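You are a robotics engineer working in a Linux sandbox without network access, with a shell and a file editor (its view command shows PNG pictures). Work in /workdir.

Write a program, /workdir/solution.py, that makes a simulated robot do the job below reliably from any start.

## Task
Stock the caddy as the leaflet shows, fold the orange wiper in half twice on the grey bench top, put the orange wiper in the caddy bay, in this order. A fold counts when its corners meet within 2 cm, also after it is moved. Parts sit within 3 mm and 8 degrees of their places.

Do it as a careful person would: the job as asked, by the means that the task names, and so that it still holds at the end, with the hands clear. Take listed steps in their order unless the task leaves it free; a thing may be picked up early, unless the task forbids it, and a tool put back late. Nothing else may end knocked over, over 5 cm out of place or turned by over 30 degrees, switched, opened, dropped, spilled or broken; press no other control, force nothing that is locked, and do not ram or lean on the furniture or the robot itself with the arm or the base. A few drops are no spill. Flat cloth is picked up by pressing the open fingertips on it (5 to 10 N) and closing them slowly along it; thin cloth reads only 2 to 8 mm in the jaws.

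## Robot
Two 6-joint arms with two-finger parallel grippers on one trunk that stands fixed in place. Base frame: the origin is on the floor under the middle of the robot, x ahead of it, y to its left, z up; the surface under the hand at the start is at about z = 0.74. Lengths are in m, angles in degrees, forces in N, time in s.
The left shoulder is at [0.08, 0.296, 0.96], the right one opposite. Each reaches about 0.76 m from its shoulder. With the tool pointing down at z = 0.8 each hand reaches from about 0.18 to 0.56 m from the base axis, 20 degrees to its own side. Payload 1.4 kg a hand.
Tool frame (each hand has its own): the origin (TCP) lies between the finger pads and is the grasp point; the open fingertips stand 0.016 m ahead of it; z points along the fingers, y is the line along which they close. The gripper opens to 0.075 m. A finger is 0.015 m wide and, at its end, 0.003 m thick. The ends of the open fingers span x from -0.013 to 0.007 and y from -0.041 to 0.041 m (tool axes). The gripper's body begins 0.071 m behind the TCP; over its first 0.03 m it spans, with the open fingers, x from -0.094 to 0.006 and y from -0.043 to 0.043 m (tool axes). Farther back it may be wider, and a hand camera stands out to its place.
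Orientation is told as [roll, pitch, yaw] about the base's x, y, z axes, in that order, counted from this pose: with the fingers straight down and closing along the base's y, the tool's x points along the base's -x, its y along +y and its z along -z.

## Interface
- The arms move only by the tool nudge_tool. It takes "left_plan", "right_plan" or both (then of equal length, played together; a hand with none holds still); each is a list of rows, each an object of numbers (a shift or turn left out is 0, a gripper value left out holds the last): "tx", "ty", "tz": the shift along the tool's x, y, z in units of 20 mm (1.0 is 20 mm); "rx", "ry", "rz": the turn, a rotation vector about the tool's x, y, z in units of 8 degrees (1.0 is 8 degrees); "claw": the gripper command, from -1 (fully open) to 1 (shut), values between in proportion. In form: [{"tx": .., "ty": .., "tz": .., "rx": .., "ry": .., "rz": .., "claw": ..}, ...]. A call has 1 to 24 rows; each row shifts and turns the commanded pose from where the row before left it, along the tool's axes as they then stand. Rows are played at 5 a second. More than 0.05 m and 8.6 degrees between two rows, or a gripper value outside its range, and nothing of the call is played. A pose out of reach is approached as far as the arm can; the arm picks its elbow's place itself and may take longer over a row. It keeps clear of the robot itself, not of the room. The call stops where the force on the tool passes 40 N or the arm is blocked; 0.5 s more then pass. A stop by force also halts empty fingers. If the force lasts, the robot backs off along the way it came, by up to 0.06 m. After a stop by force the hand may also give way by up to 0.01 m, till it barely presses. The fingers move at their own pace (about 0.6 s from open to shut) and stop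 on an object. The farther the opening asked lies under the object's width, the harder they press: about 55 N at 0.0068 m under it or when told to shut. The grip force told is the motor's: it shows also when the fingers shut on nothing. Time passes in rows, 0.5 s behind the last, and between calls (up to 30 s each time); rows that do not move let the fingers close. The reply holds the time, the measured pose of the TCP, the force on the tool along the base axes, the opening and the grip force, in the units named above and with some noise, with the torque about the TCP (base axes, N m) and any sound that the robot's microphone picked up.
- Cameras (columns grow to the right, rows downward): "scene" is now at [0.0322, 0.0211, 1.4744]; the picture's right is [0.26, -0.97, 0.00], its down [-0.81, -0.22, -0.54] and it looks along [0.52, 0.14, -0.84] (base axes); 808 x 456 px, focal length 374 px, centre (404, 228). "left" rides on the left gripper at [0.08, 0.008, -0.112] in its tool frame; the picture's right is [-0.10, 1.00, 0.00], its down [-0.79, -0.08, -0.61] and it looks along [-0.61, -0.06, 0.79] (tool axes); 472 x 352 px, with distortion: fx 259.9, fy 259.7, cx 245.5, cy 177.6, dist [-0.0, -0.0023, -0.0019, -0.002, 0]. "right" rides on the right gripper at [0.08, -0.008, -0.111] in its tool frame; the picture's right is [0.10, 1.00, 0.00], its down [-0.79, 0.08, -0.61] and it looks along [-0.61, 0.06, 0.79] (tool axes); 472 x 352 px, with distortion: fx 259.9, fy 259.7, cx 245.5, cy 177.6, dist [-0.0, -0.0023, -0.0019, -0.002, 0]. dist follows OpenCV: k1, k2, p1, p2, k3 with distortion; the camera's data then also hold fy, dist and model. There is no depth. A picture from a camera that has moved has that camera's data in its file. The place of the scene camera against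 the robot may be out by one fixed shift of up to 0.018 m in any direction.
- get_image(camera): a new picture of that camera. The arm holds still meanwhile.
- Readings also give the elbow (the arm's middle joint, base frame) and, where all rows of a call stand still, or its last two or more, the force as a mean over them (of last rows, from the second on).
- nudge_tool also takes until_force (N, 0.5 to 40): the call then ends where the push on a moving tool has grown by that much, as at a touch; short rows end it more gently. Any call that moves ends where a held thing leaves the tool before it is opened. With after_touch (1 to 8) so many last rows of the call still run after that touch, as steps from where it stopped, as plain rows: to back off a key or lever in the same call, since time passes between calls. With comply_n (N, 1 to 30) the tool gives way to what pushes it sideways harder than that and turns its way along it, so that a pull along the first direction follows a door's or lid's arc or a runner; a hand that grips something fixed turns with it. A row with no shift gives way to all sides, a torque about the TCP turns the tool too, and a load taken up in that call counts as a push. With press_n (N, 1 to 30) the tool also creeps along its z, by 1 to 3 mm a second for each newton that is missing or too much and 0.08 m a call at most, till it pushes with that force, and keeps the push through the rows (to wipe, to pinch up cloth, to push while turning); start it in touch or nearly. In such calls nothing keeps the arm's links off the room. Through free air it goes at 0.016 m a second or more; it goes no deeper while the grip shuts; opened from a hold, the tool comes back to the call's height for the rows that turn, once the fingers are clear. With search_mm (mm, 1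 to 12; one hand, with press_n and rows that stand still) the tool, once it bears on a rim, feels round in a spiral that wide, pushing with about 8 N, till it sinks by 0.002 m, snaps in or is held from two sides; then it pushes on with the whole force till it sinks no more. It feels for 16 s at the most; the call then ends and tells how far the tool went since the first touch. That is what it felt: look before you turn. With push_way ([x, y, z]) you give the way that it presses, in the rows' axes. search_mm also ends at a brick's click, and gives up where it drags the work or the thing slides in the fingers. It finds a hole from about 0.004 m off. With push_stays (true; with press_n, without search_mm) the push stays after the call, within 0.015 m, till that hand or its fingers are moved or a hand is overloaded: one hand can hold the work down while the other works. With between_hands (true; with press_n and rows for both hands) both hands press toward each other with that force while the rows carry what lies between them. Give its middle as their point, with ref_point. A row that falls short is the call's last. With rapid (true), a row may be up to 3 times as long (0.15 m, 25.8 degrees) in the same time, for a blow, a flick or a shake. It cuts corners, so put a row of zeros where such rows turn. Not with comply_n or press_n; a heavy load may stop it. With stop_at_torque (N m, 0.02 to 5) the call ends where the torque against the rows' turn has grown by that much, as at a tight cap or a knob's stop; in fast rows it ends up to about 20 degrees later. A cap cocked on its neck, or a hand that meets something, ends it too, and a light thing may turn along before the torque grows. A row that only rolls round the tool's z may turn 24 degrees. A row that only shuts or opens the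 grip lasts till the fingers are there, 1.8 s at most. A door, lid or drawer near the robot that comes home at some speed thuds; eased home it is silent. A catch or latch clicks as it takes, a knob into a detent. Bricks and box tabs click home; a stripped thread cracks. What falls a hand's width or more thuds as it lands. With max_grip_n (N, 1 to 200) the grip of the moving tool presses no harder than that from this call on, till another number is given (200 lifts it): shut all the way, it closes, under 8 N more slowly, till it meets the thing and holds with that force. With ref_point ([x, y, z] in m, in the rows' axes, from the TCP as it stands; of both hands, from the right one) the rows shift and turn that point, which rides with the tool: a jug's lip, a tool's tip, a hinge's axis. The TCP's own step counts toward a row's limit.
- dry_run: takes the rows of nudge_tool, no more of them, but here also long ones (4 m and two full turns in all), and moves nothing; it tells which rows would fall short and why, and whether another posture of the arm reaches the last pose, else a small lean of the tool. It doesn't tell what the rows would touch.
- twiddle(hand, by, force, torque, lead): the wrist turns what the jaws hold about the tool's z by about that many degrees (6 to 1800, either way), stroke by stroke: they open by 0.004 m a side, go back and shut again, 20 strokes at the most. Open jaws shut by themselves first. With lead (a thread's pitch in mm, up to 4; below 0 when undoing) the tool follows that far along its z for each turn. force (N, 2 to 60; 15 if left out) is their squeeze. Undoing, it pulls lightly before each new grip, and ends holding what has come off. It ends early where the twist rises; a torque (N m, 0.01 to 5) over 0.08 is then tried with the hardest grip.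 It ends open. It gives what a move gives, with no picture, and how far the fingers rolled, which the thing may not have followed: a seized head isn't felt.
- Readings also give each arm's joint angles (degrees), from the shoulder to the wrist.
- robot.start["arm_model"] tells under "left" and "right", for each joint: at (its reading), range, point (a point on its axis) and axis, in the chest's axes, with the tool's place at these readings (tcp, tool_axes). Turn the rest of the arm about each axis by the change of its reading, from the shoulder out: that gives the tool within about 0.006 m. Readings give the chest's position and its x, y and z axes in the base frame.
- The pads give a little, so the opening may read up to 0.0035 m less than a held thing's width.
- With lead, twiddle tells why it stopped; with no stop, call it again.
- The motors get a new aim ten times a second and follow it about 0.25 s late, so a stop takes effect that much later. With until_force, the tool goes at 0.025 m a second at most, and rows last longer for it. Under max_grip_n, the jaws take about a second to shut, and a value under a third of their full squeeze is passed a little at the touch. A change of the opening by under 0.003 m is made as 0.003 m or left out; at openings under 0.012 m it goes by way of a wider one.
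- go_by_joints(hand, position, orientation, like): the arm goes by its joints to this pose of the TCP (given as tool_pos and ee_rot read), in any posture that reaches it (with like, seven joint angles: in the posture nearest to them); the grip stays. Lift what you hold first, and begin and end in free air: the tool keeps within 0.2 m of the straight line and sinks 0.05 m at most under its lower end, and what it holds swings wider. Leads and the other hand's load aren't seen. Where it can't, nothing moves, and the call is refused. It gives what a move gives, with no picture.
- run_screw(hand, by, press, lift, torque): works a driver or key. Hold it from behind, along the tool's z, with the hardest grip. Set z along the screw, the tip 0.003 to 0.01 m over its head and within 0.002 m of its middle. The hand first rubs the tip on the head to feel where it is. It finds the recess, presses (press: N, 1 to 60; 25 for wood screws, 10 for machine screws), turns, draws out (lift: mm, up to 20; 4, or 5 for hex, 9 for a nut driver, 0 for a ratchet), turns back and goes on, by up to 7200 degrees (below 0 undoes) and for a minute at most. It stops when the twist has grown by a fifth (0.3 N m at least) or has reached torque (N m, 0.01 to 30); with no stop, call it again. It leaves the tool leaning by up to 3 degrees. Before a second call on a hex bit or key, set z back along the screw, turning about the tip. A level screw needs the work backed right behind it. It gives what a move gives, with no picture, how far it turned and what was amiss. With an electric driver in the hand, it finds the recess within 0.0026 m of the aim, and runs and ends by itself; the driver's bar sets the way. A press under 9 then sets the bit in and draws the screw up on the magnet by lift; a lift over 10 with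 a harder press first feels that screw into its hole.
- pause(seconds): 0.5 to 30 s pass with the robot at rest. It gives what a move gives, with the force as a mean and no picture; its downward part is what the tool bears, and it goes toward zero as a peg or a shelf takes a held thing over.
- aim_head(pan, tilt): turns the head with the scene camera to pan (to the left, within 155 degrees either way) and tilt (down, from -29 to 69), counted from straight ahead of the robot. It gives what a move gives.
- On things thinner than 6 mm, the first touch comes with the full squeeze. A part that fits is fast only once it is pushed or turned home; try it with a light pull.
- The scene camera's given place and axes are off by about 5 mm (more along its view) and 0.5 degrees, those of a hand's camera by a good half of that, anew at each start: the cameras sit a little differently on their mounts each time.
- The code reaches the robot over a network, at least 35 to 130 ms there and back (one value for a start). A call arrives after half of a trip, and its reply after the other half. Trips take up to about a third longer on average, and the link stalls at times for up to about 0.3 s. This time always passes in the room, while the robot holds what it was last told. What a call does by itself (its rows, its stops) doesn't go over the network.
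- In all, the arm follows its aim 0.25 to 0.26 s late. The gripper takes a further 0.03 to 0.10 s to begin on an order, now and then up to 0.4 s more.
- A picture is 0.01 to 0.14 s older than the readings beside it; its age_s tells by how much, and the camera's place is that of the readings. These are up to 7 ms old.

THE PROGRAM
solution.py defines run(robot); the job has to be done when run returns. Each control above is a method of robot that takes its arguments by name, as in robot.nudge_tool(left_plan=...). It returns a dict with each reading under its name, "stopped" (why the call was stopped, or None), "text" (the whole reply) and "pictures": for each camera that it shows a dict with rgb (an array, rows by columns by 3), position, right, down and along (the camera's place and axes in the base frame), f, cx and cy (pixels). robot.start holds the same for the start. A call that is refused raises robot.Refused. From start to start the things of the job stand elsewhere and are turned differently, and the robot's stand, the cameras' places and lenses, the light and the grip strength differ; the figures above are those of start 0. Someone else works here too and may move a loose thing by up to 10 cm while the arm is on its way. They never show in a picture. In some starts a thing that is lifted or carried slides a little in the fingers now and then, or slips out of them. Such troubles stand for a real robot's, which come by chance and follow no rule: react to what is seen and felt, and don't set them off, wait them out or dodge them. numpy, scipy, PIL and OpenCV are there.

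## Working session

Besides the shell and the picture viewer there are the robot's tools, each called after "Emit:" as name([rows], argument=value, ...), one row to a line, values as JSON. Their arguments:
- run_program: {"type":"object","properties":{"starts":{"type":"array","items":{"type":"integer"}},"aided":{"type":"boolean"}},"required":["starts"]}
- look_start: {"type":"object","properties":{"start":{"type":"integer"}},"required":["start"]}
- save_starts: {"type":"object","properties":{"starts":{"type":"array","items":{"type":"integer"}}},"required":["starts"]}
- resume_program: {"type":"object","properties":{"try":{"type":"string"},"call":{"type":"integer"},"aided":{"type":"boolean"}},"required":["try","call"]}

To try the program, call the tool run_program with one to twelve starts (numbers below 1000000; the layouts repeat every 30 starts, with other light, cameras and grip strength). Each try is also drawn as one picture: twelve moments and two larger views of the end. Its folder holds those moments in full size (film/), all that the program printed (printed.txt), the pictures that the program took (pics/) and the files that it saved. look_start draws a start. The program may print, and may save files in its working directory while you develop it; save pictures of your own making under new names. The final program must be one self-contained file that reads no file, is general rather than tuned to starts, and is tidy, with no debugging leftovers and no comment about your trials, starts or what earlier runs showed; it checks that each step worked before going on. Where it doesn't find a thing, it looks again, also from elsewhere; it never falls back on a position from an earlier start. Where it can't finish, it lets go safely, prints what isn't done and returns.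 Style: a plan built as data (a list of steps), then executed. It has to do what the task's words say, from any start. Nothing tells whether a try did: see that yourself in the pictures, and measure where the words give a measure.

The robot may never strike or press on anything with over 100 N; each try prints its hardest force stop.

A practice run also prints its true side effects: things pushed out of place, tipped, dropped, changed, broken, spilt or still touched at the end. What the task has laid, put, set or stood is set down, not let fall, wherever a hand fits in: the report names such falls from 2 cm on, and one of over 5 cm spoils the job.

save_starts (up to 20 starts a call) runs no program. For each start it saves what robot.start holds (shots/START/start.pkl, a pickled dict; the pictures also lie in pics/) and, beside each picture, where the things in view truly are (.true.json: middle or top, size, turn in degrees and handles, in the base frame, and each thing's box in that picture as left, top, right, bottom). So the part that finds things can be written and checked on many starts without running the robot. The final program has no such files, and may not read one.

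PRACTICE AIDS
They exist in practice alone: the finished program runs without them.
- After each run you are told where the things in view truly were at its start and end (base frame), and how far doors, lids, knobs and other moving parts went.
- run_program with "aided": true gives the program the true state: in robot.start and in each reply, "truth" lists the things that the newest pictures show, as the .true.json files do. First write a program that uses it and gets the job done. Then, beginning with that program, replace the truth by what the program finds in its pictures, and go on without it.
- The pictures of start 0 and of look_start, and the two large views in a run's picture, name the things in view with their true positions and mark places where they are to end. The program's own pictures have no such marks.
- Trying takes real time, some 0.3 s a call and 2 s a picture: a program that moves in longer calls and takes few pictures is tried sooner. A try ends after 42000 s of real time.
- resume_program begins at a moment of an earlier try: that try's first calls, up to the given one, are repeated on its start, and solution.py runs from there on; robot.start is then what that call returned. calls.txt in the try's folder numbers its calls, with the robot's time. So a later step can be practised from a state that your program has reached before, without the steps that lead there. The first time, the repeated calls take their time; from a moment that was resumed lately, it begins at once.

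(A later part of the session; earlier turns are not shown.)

View /tmp/m226.png

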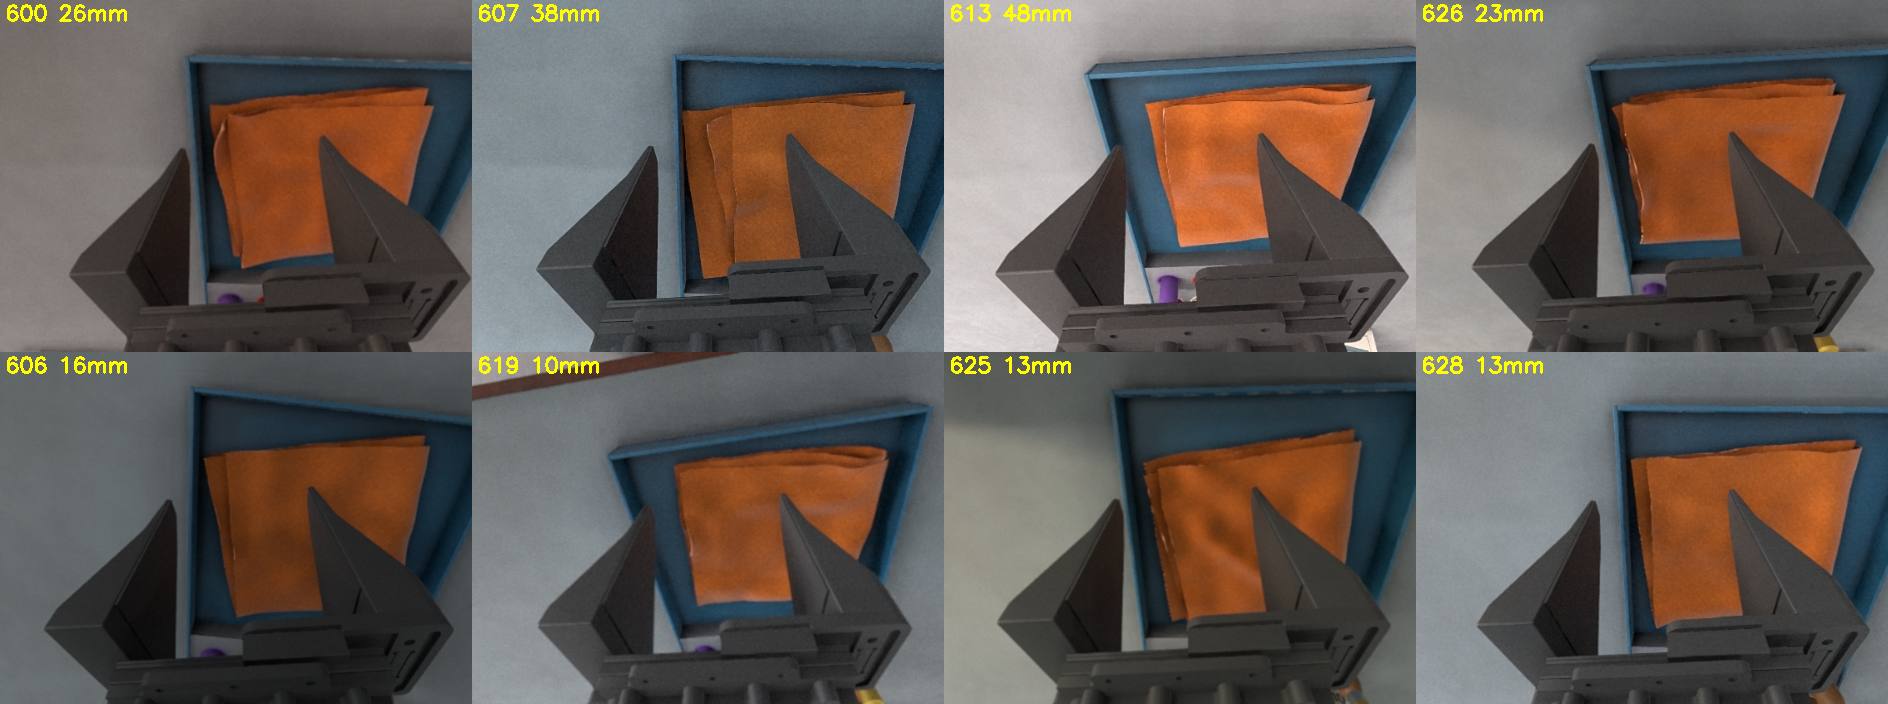

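```bash
cd /workdir; cat > /tmp/q226.py <<'E'
import glob,os,cv2,json,sys,numpy as np
sys.dont_write_bytecode=True
sys.path.insert(0,'/workdir')
import solution as S, inspect
from PIL import Image
src=inspect.getsource(S.ply_corners)
def variant(cap):
    g=dict(vars(S)); exec(src.replace('0.06, 0.08)',f'0.06, {cap})').replace('    tips = ','    global INFO; INFO=[(np.round(1e3*offsets[tuple(i)]).astype(int).tolist(),np.round([r[tuple(i)] for r in runs],1).tolist()) for i in np.argwhere(is_corner&cloth)]\n    tips = '),g); return g
G={c:variant(c) for c in (0.08,0.09,0.10)}
def load(f):
    p=json.load(open(f[:-4]+'.json')); p['rgb']=np.array(Image.open(f).convert('RGB')); return S.View(p)
print(inspect.getsource(S.cover)); print(inspect.getsource(S.Rig.look))
E
python3 /tmp/q226.py; sed -n 1,60p dev/pe.py
```

```text
def cover(view, parts=(), grow=2, arms=True):
    """A test for points that lie outside a view, or in it where the robot or these parts show."""
    mask = np.zeros(view.rgb.shape[:2], np.uint8)
    solids = [np.r_[low, high] for rings in (rings_of(part, 18) for part in parts) for low, high in zip(rings, rings[1:])]
    if view.tool is not None:
        solids += [carry(view.tool, [(x, side * (view.opening / 2 + out), z) for z, far_x, thick in FINGER_SHAPE
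                                     for x in (0.007, far_x) for out in (0, thick)]) for side in (-1, 1)]
        solids.append(carry(view.tool, list(product((-0.094, 0.008), (-0.06, 0.06), (-0.062, -0.1)))))
    else:
        solids.append(np.array(list(product(*zip(np.maximum(TRUNK[0], (0, -1, 0)), np.add(TRUNK[1], 0.005))))))
    for middles, radii in view.arms_in_view if arms else ():
        solids += list(middles[:, None] + (1.3 * radii[:, None, None] + 0.005) * level(np.arange(0, 360, 30)) @ view.pose[:3, :3].T)
    for solid in solids:
        if ((solid - view.eye) @ view.pose[:3, 2] > 0.01).all():
            cv2.fillConvexPoly(mask, cv2.convexHull(np.round(view.project(solid)).astype(np.int32)), 1)
    mask = cv2.dilate(mask, np.ones((2 * grow + 1,) * 2, np.uint8))

    def hidden(points):
        pixels = view.project(points)
        return (view.sample(pixels, mask) > 0) | ~view.inside(pixels)

    return hidden

    def look(self, camera):
        view = View(self.robot.get_image(camera=camera)["pictures"][camera])
        if camera == "scene":
            view.pose = view.given @ self.scene_error
        else:
            arm = self.arms[camera]
            view.read, view.slack, view.tool, view.opening = arm.read, arm.slack, arm.pose, arm.opening
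            view.pose = arm.error_at(arm.read) @ view.given @ arm.camera_error
        view.arms_in_view = [arm.balls for hand, arm in self.arms.items() if hand != camera]
        return view

import sys,re,glob,numpy as np,pickle,cv2,os
from lib import *
import lib; lib.dbg=lambda *a:None
from multiprocessing import Pool
def prep(f):
    d=pickle.load(open(f,'rb')); R=f.rsplit('/',1)[0]; out=[]
    if d['all'] is None or d['tag'] not in('iron1','iron2','bay'): return out
    hem=Hem(d['hem'])
    for h,n in d['views'].items():
        two=len(d['views'])==2; k=h if two else 'right'; view=load_view(glob.glob(f'{R}/v{n:03d}_*.pkl')[0]); c=d['all']
        top=c[2] if two and h=='left' else c[1] if two else c[3]; corner,ways=hem.corners[k],hem.ways(k)
        t=(view.on_plane(view.project(top),corner[2])-corner)@ways.T
        places=corner+PLY_CHART.points(0)[...,:2]@ways; pixels,hidden=view.project(places),cover(view,grow=3,arms=False)(places)
        cloth=largest_patch(ndimage.binary_fill_holes(view.sample(pixels,blurred(wiper_cover(view),0.5))>0.5)&~hidden)
        depth,shade=ndimage.distance_transform_edt(cloth|hidden),np.log(view.sample(pixels)[...,0]+20)
        out.append(dict(name=f"{R[8:].replace('_start',':')}:{n}"+('' if two else 'q'),t=t,cloth=cloth,hidden=hidden,depth=depth,m=[ply_marks(T(shade)) for T in(np.asarray,np.transpose)],n=[ply_marks(-T(shade)) for T in(np.asarray,np.transpose)]))
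    return out
if not os.path.exists('pe.pkl'):
    pickle.dump(sum(Pool(2).map(prep,[f for r in(211,215,217,218) for f in sorted(glob.glob(f'../runs/{r}_*/s*_plies.pkl'))]),[]),open('pe.pkl','wb'))
D=pickle.load(open('pe.pkl','rb')); off=PLY_CHART.points(0)[...,:2]
def runs(d,neg):
    r=[]
    for T,m,n in zip((np.asarray,np.transpose),d['m'],d['n']):
        r.append(T(best_runs(np.select([T(d['hidden']),T(d['depth'])>3.5,T(d['depth'])>0],[0,np.maximum(m,neg*n)-UNMARKED,ON_RIM-0.02*(T(d['depth'])-1)],-1))))
    return r
for neg in (0,):
    RS=[runs(d,neg) for d in D]
    for t,tot,k,cap in eval(sys.argv[1]):
        bad=[];es=[]
        for d,r in zip(D,RS):
            s=sum(r); s=s+k*(np.minimum(off.sum(-1),cap)+0.06)*((np.minimum(*r)>t)&(s>tot)&(s==ndimage.maximum_filter(s,9)))
            p=off[d['cloth']][s[d['cloth']].argmax()]; e=1e3*np.linalg.norm(p-d['t']); es.append(e)
            if e>8: bad.append(f"{d['name']}{'+' if (p-d['t']).sum()>0 else '-'}{e:.0f}")
        print(t,tot,k,cap,'bad',len(bad),'q',sum('q' in b for b in bad),'plus',sum('+' in b for b in bad),'med',np.median(es).round(1),*(bad[:40] if len(sys.argv)>2 else []))
```

```bash
cd /workdir; sed -i '$d' /tmp/q226.py; cat >> /tmp/q226.py <<'E'
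from scipy.spatial.transform import Rotation
from scipy.spatial.distance import pdist
M=S.pose_of([0.08,0.008,-0.112],Rotation.from_matrix(np.array([[-0.10,1,0],[-0.79,-0.08,-0.61],[-0.61,-0.06,0.79]]).T).as_matrix())
for s,lab in [(600,26),(607,38),(613,48),(626,23),(606,16),(619,10),(625,13),(628,13)]:
    f=sorted(glob.glob(f'runs/226_start{s}/pics/*_left.png'),key=lambda p:int(os.path.basename(p).split('_')[0]))[-1]
    v=load(f); v.tool=v.pose@np.linalg.inv(M); v.opening=0.075
    o=S.Outline(v,z=S.BENCH_Z+0.009)
    P=o.points[o.sure]
    c=P[(P@S.level(225)).argmax()]; l=P[(P@S.level(135)).argmax()]
    hem=S.Hem({'left':l,'right':c})
    out=[]
    for cap,g in G.items():
        out.append([round(1e3*pdist(g['ply_corners'](v,c+d*hem.ways('right').sum(0),hem.ways('right'))).max()) for d in(-0.004,0,0.004)])
    G[0.08]['ply_corners'](v,c,hem.ways('right'))
    print(s,'true',lab,out,G[0.08]['INFO'])
E
time python3 /tmp/q226.py; cd dev; time timeout 120 python3 pe.py "[(4.5,0,1000,c) for c in (0.02,0.03,0.04,0.05)]+[(3.5,0,1000,0.03),(5.5,0,1000,0.04)]"
```

```text
600 true 26 [[13, 13, 12], [13, 13, 12], [13, 13, 12]] [([6, 11], [17.3, 20.2])]
607 true 38 [[17, 17, 35], [17, 35, 35], [35, 35, 35]] [([-2, 34], [9.9, 23.1]), ([-1, 16], [10.5, 20.9]), ([-1, 22], [10.3, 20.9]), ([8, 15], [13.0, 22.2]), ([13, 1], [9.6, 9.8])]
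613 true 48 [[11, 11, 10], [11, 11, 10], [11, 11, 10]] [([4, 9], [19.5, 22.1])]
626 true 23 [[7, 9, 8], [7, 9, 8], [7, 9, 8]] [([-1, 8], [15.6, 21.7])]
606 true 16 [[16, 15, 15], [16, 15, 15], [16, 15, 15]] [([-1, 14], [6.5, 24.1])]
619 true 10 [[6, 5, 5], [6, 5, 5], [6, 5, 5]] [([4, -1], [18.0, 13.3])]
625 true 13 [[9, 9, 9], [9, 9, 9], [9, 9, 9]] [([5, 7], [15.6, 23.1])]
628 true 13 [[11, 12, 11], [11, 12, 11], [11, 12, 11]] [([0, 11], [10.7, 23.8])]
4.5 0 1000 0.02 bad 43 q 23 plus 6 med 2.2
4.5 0 1000 0.03 bad 46 q 24 plus 11 med 2.2
4.5 0 1000 0.04 bad 45 q 23 plus 11 med 2.2
4.5 0 1000 0.05 bad 45 q 23 plus 12 med 2.2
3.5 0 1000 0.03 bad 48 q 22 plus 14 med 2.2
5.5 0 1000 0.04 bad 44 q 24 plus 8 med 2.2
real	0m3.915s
user	0m3.871s
sys	0m0.264s

real	0m3.551s
user	0m2.852s
sys	0m0.228s
```

```bash
cd /workdir; cat > /tmp/m2.py <<'E'
import glob,os,cv2,sys,numpy as np
for s in (613,600,626):
    fs=sorted(glob.glob(f'runs/226_start{s}/pics/*.png'),key=lambda p:int(os.path.basename(p).split('_')[0]))
    fs=[f for f in fs if 'scene' not in f][-22:-2]
    T=[]
    for f in fs:
        im=cv2.imread(f)[20:290,40:440].copy(); cv2.putText(im,f'{s} '+os.path.basename(f)[:-4],(5,20),0,0.6,(0,255,255),2); T.append(im)
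    cv2.imwrite(f'/tmp/m2_{s}.png',np.vstack([np.hstack(T[i:i+5]) for i in range(0,20,5)]))
E
python3 /tmp/m2.py; cd dev; python3 -c "
import pickle; D=pickle.load(open('pe.pkl','rb')); print(len(D), sum('q' in d['name'] for d in D))"; sed -i 's/bad\[:40\]/bad[:60]/' pe.py; python3 pe.py "[(4.5,0,1000,0.02),(4.5,0,1000,0.04)]" v > /tmp/pe.txt; python3 - <<'E'
a,b=[set(l.split()[12:]) for l in open('/tmp/pe.txt')]
print('gone',sorted(a-b)); print('new',sorted(b-a))
E
```

```text
435 153
gone ['211:10:51q-12', '215:26:153q-14', '217:3:59q-21', '218:1:66q-41', '218:4:51q-14', '218:4:54q-10', '218:8:156q-40']
new ['215:1:150+22', '215:20:88q+13', '215:26:153q-19', '217:3:59q-16', '217:6:160+17', '218:1:66q-13', '218:27:49q-14', '218:4:119q+45', '218:4:123q+49']
```

View /tmp/m2_613.png

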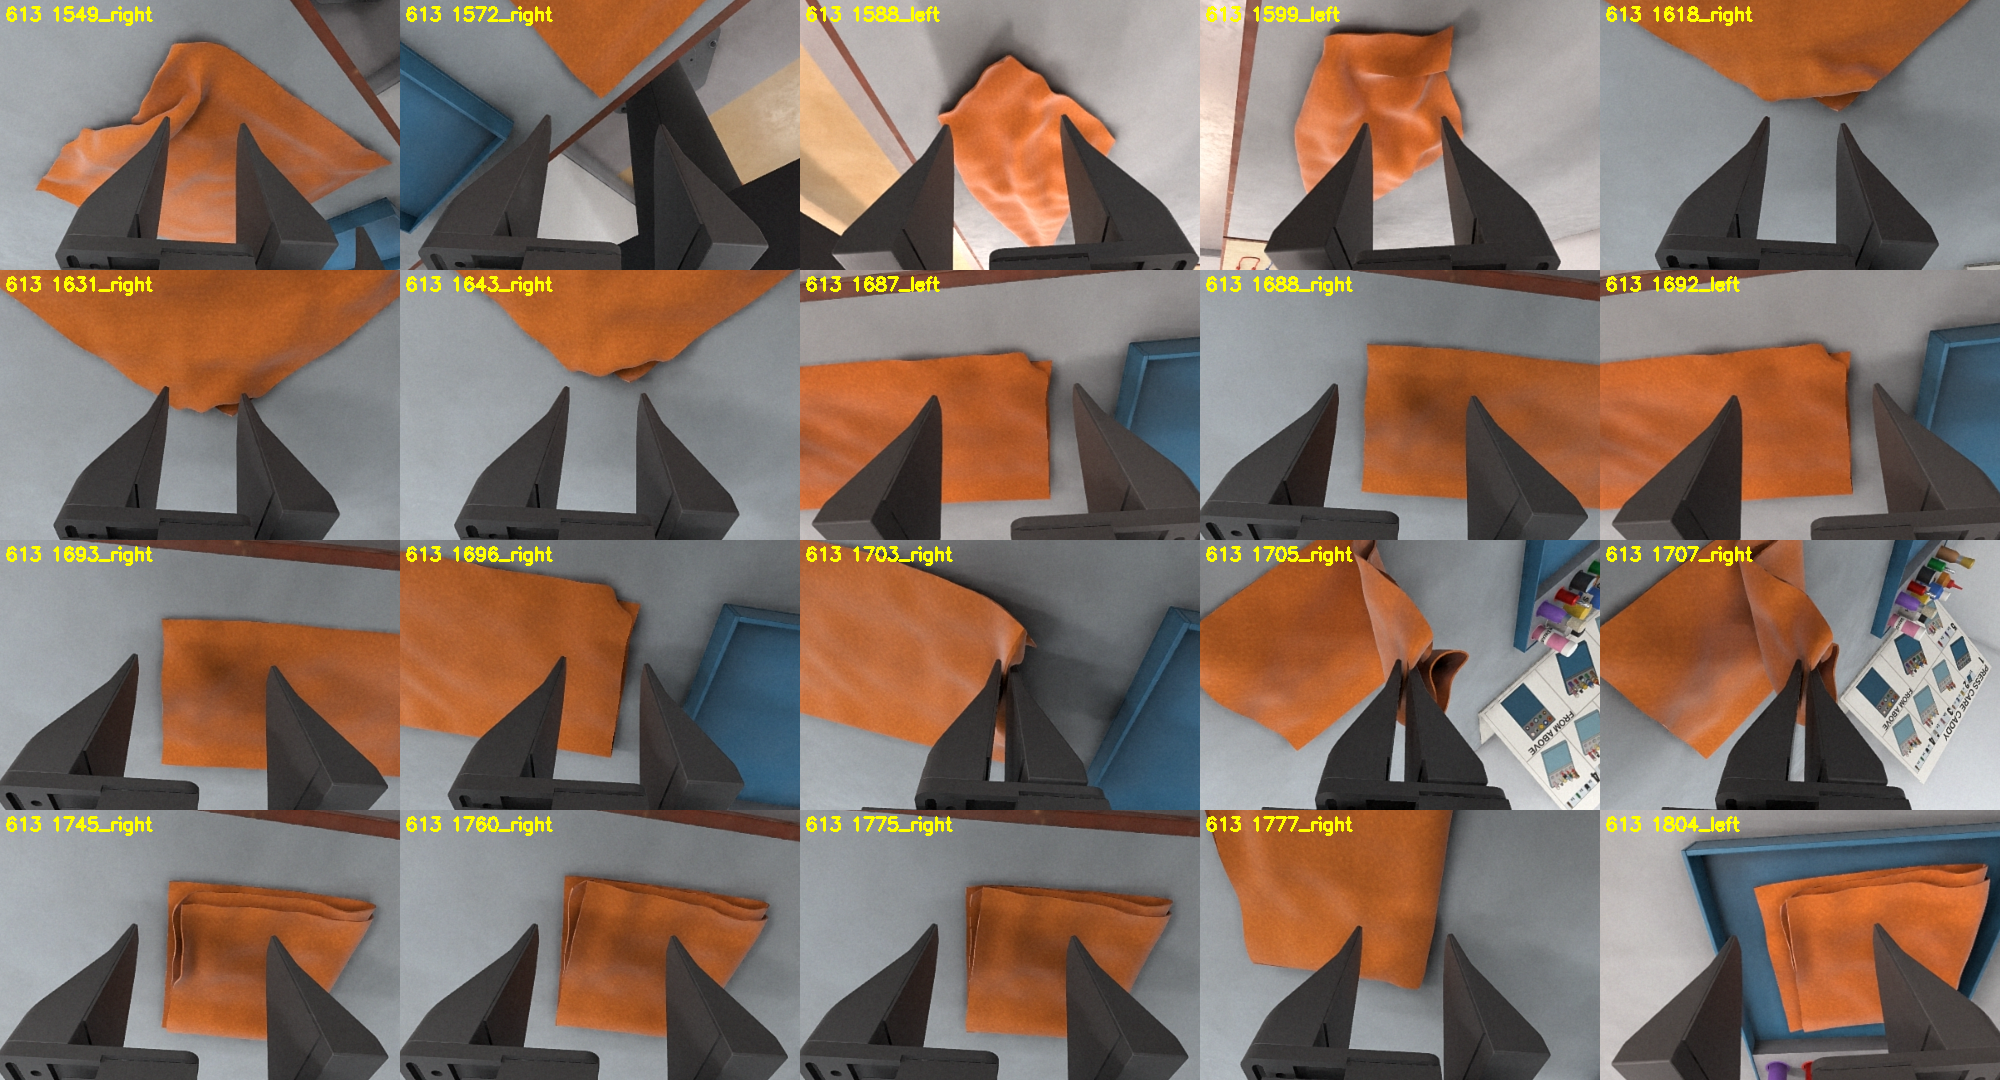

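View /tmp/m2_600.png

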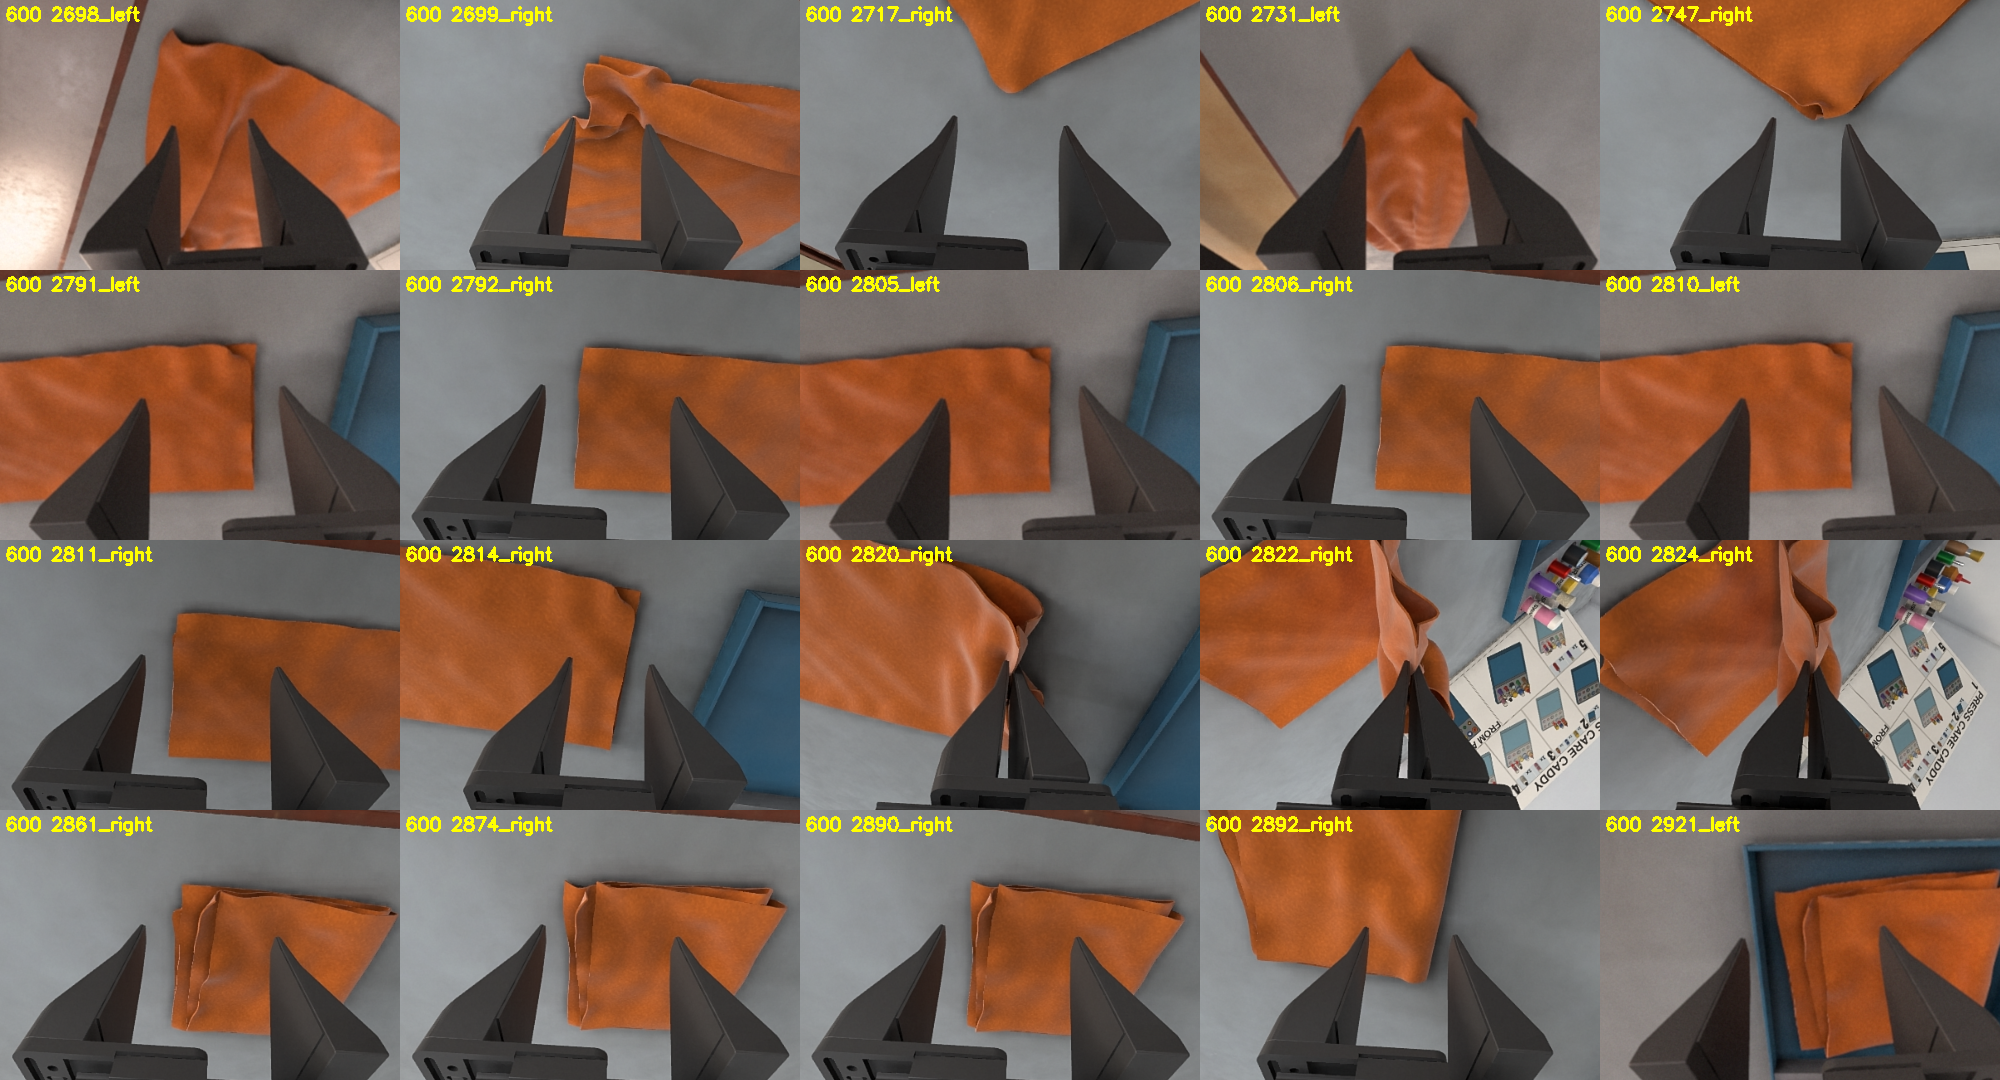

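View /tmp/m2_626.png

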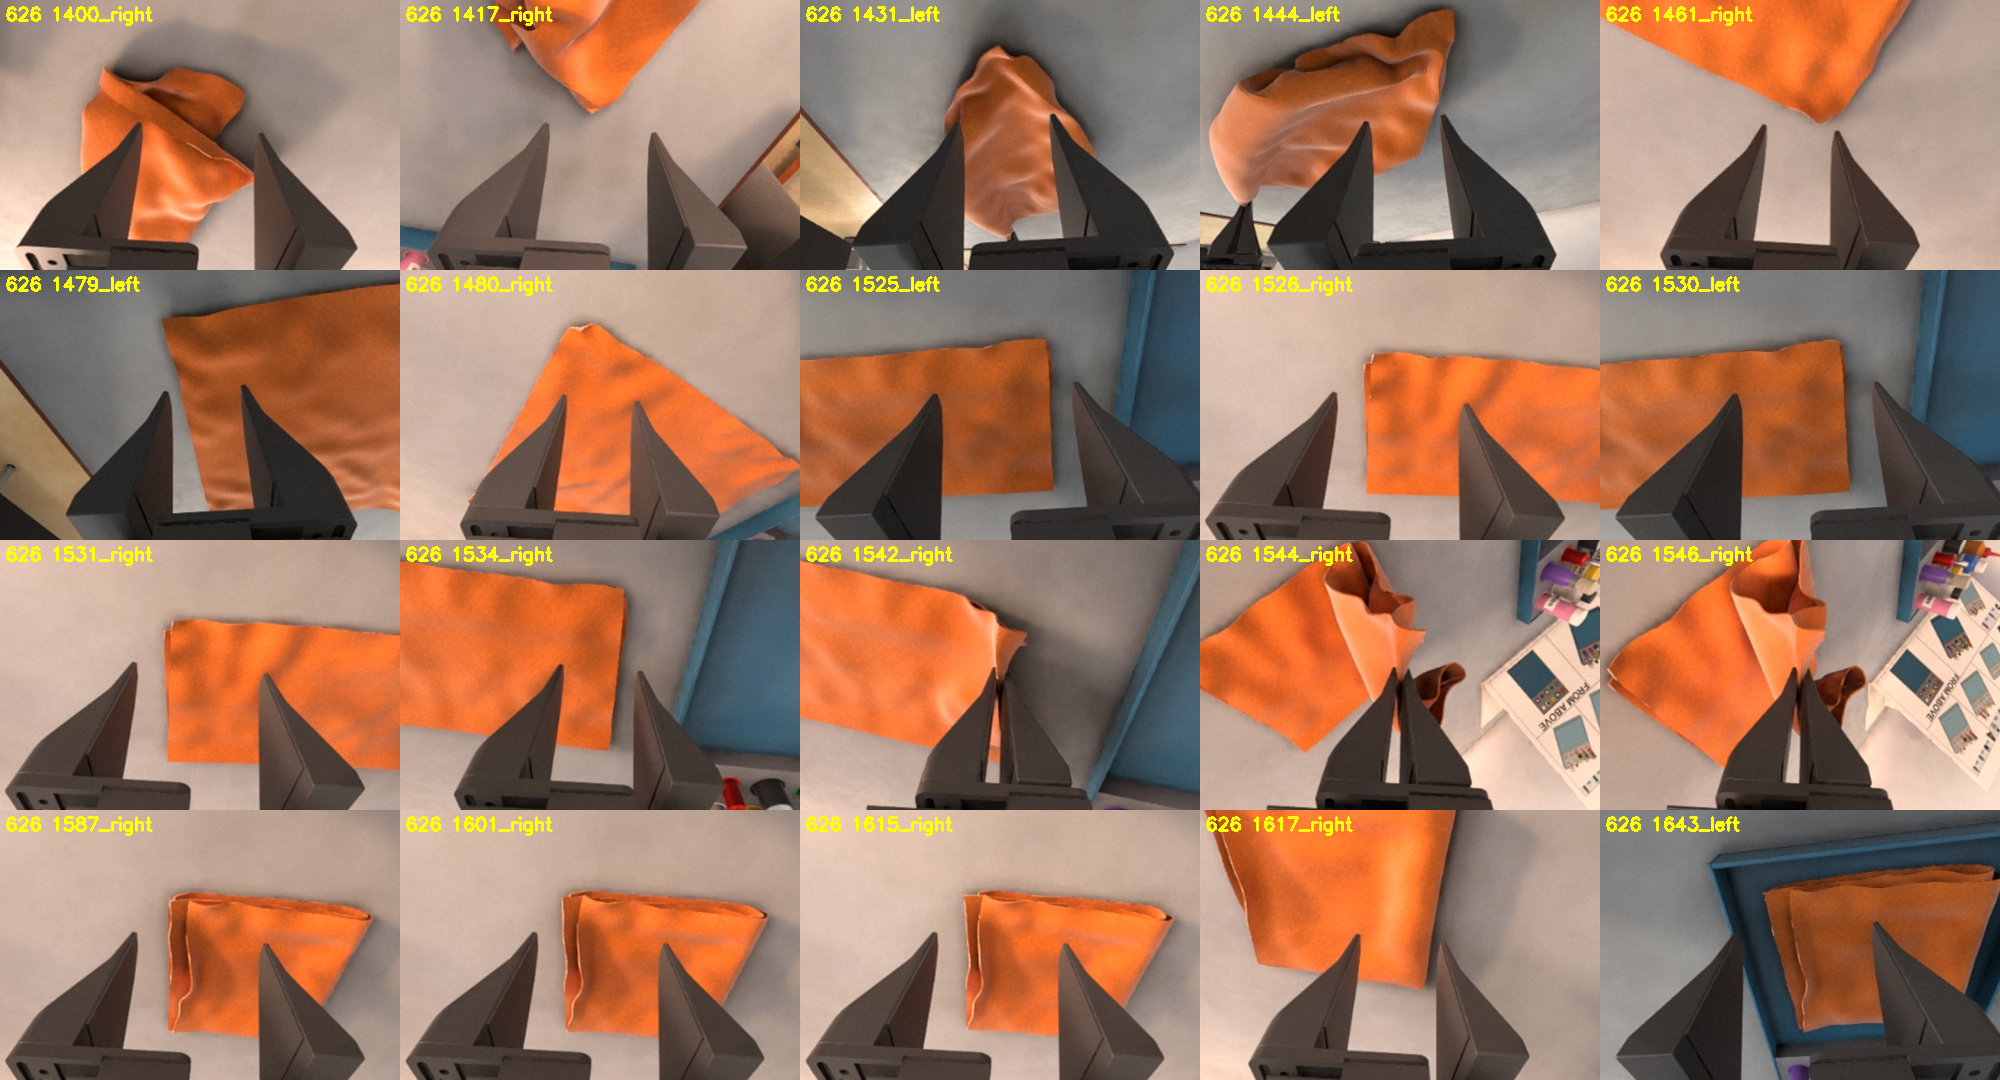

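```bash
cd /workdir/dev; ls -d ../runs/2[12]?_* | sed 's/_start.*//' | sort | uniq -c | tr '\n' ' '; echo; for r in 211 212 213 214 215 216 217 218 219 220 221 222 223 224 225; do echo -n "$r:$(ls ../runs/${r}_*/s*_plies.pkl 2>/dev/null | wc -l) "; done; echo; grep -n "def dbg_plies" -A22 dbg.py; nproc
cat > tk.py <<'E'
import sys,glob,numpy as np,pickle,cv2,os
from lib import *
import lib; lib.dbg=lambda *a:None
from multiprocessing import Pool
def prep(f):
    d=pickle.load(open(f,'rb')); R=f.rsplit('/',1)[0]; out=[]
    if d['all'] is None or len(d['views'])!=2: return out
    hem=Hem(d['hem'])
    for h,n in d['views'].items():
        try:
            view=load_view(glob.glob(f'{R}/v{n:03d}_*.pkl')[0]); c=np.array(d['all']); corner,ways=hem.corners[h],hem.ways(h)
            two=c[np.argsort(np.linalg.norm(c-corner,axis=1))[:2]]
            t=(view.on_plane(view.project(two),corner[2])-corner)@ways.T
            places=corner+PLY_CHART.points(0)[...,:2]@ways; pixels,hidden=view.project(places),cover(view,grow=3,arms=False)(places)
            cloth=largest_patch(ndimage.binary_fill_holes(view.sample(pixels,blurred(wiper_cover(view),0.5))>0.5)&~hidden)
            out.append(dict(name=f"{R[8:].replace('_start',':')}:{n}{h[0]}",tag=d['tag'],t=t,true=np.linalg.norm(two[0]-two[1]),cloth=cloth,hidden=hidden,rgb=view.sample(pixels),
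                 seen=pdist(ply_corners(view,corner,ways)).max(),f=f,h=h))
        except Exception as e: pass
    return out
D=sum(Pool(3).map(prep,[f for f in sorted(glob.glob('../runs/2[12]?_*/s*_plies.pkl'))]),[])
pickle.dump(D,open('tk.pkl','wb'))
P=[d for d in D if d['seen']<0.017]
print(len(D),len(P),np.histogram([d['true'] for d in P],[0,.005,.01,.015,.02,.03,.05,1])[0])
E
time timeout 200 python3 tk.py
```

```text
      1 ../runs/210      12 ../runs/211       1 ../runs/212       1 ../runs/213       1 ../runs/214      12 ../runs/215      12 ../runs/216      12 ../runs/217      12 ../runs/218       1 ../runs/219       1 ../runs/220       1 ../runs/221       1 ../runs/222       1 ../runs/223       1 ../runs/224       1 ../runs/225      12 ../runs/226 
211:45 212:6 213:0 214:0 215:87 216:0 217:96 218:86 219:0 220:0 221:0 222:0 223:0 224:0 225:0 
95:def dbg_plies(hem,seen,outline):
96-    c=W('_'); n=_D.n-len(seen)
97-    dbg('PLIES',n,*[f'{h[0]} {fmt((s[1]-s[0])[:2])}{fmt((s[2]-s[0])[:2])}={1e3*pdist(s).max():.0f}' for h,s in seen.items()]); ST('look')
98-    dbg_save('plies',tag=_D.tag,hem=hem.corners,seen=seen,all=None if c is None or not hasattr(_D,'ids') else c[_D.ids],views={h:n+k for k,h in enumerate(seen)},scene=outline.view.n)
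99-def dbg_behind(view,places):
100-    c=W('_'); dbg('BEHIND',view.n,round(float(view.sample(view.project(places), wiper_cover(view)).mean()),2),'' if c is None or not hasattr(_D,'ids') else np.round(1e3*(c[_D.ids,2]-BENCH_Z)))
101-def dbg_flat():
102-    c=W('flat')
103-    if c is not None: order_corners(c)
104-def dbg_survey(o):
105-    dbg('#',_D.tag,round(o.area,4),'view',_D.n-1); FE('# '+_D.tag)
106-    if _D.tag!='spread': ST(_D.tag)
107-def dbg_trouble(e):
108-    import traceback
109-    dbg('TROUBLE',_D.tag,e)
110-    if not isinstance(e,Trouble): dbg('CRASH',traceback.format_exc())
111-_TAGS={'spread the wiper out':'spread','fold the wiper in half':'fold1','smooth the first fold':'iron1','fold the wiper in half again':'fold2','smooth the second fold':'iron2','put the wiper into the bay':'stow','smooth the wiper in the bay':'bay'}
112-from scipy.spatial.distance import pdist
113-class TimeUp(Exception): pass
114-def dbg_step(step,rig,room):
115-    _D.tag=_TAGS.get(step.name,step.name.replace('put the ','').replace(' into its socket','').replace(' ','_'))
116-    if _D.time>getattr(_D,'until',1e9) and (_D.tag=='spread' or _D.time>_D.until+250): raise TimeUp()
117-def dbg_result(step,room,ok):
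2
322 258 [42 77 51 23 21 32 12]
real	0m7.502s
user	0m13.877s
sys	0m0.411s
```

```bash
cd /workdir/dev; cat > tk2.py <<'E'
import pickle,numpy as np,cv2,json,glob,os
from lib import *
import lib; lib.dbg=lambda *a:None
from PIL import Image
D=pickle.load(open('tk.pkl','rb'))
D=[d for d in D if not d['name'].startswith('226')]
def load(f,h):
    p=json.load(open(f[:-4]+'.json')); p['rgb']=np.array(Image.open(f).convert('RGB')); v=View(p); s=SIDE[h]
    M=pose_of([0.08,0.008*s,-0.112],Rotation.from_matrix(np.array([[-0.10*s,1,0],[-0.79,-0.08*s,-0.61],[-0.61,-0.06*s,0.79]]).T).as_matrix())
    v.tool=v.pose@np.linalg.inv(M); v.opening=0.075; return v
for s,lab in [(600,26),(607,38),(613,48),(626,23),(606,16),(619,10),(625,13),(628,13),(622,29)]:
    fs={int(os.path.basename(p).split('_')[0]):p for p in glob.glob(f'../runs/226_start{s}/pics/*.png')}
    n=max(n for n in fs if 'left' in fs[n] and 'right' in fs.get(n+1,''))
    for h,f in (('left',fs[n]),('right',fs[n+1])):
        v=load(f,h); o=Outline(v,z=BENCH_Z+0.004); P=o.points[o.sure]
        c=P[(P@level(180-45*SIDE[h])).argmax()]
        ways=np.array([level(0),level(-90*SIDE[h])])
        places=c+PLY_CHART.points(0)[...,:2]@ways; pixels,hidden=v.project(places),cover(v,grow=3,arms=False)(places)
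        cloth=largest_patch(ndimage.binary_fill_holes(v.sample(pixels,blurred(wiper_cover(v),0.5))>0.5)&~hidden)
        D.append(dict(name=f'226:{s}:{n}{h[0]}',t=np.zeros((2,2))-.025,true=lab/1e3,cloth=cloth,hidden=hidden,rgb=v.sample(pixels),seen=pdist(ply_corners(v,c,ways)).max()))
pickle.dump(D,open('tk.pkl','wb'))
E
cat > tkv.py <<'E'
import numpy as np,cv2
def sheet(P,name,key=None):
    T=[]
    for d in P:
        im=np.clip(d['rgb'][20:110,20:110,::-1]*200/np.percentile(d['rgb'][...,0],90),0,255).astype(np.uint8); im=cv2.resize(im,(180,180),interpolation=cv2.INTER_CUBIC)
        for t in d['t']:
            r,c=((t+0.03)/0.00075-20)*2; cv2.circle(im,(int(c),int(r)),2,(255,0,0),-1)
        cv2.putText(im,d['name'],(2,11),0,0.42,(0,255,255),1); cv2.putText(im,f"t{1e3*d['true']:.0f} s{1e3*d['seen']:.0f}"+(f" k{d[key]:.2f}" if key else ''),(40,175),0,0.45,(255,255,255),1); T.append(im)
    T+=[0*T[0]]*(-len(T)%11)
    cv2.imwrite(name,np.vstack([np.hstack(T[i:i+11]) for i in range(0,len(T),11)]))
E
python3 tk2.py; python3 -c "
import pickle; from tkv import *
D=pickle.load(open('tk.pkl','rb'))
sheet([d for d in D if d['seen']<0.017 and d['true']>0.02 or d['name'][:3]=='226'],'/tmp/tk.png')"
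```

```text
(no output)
```

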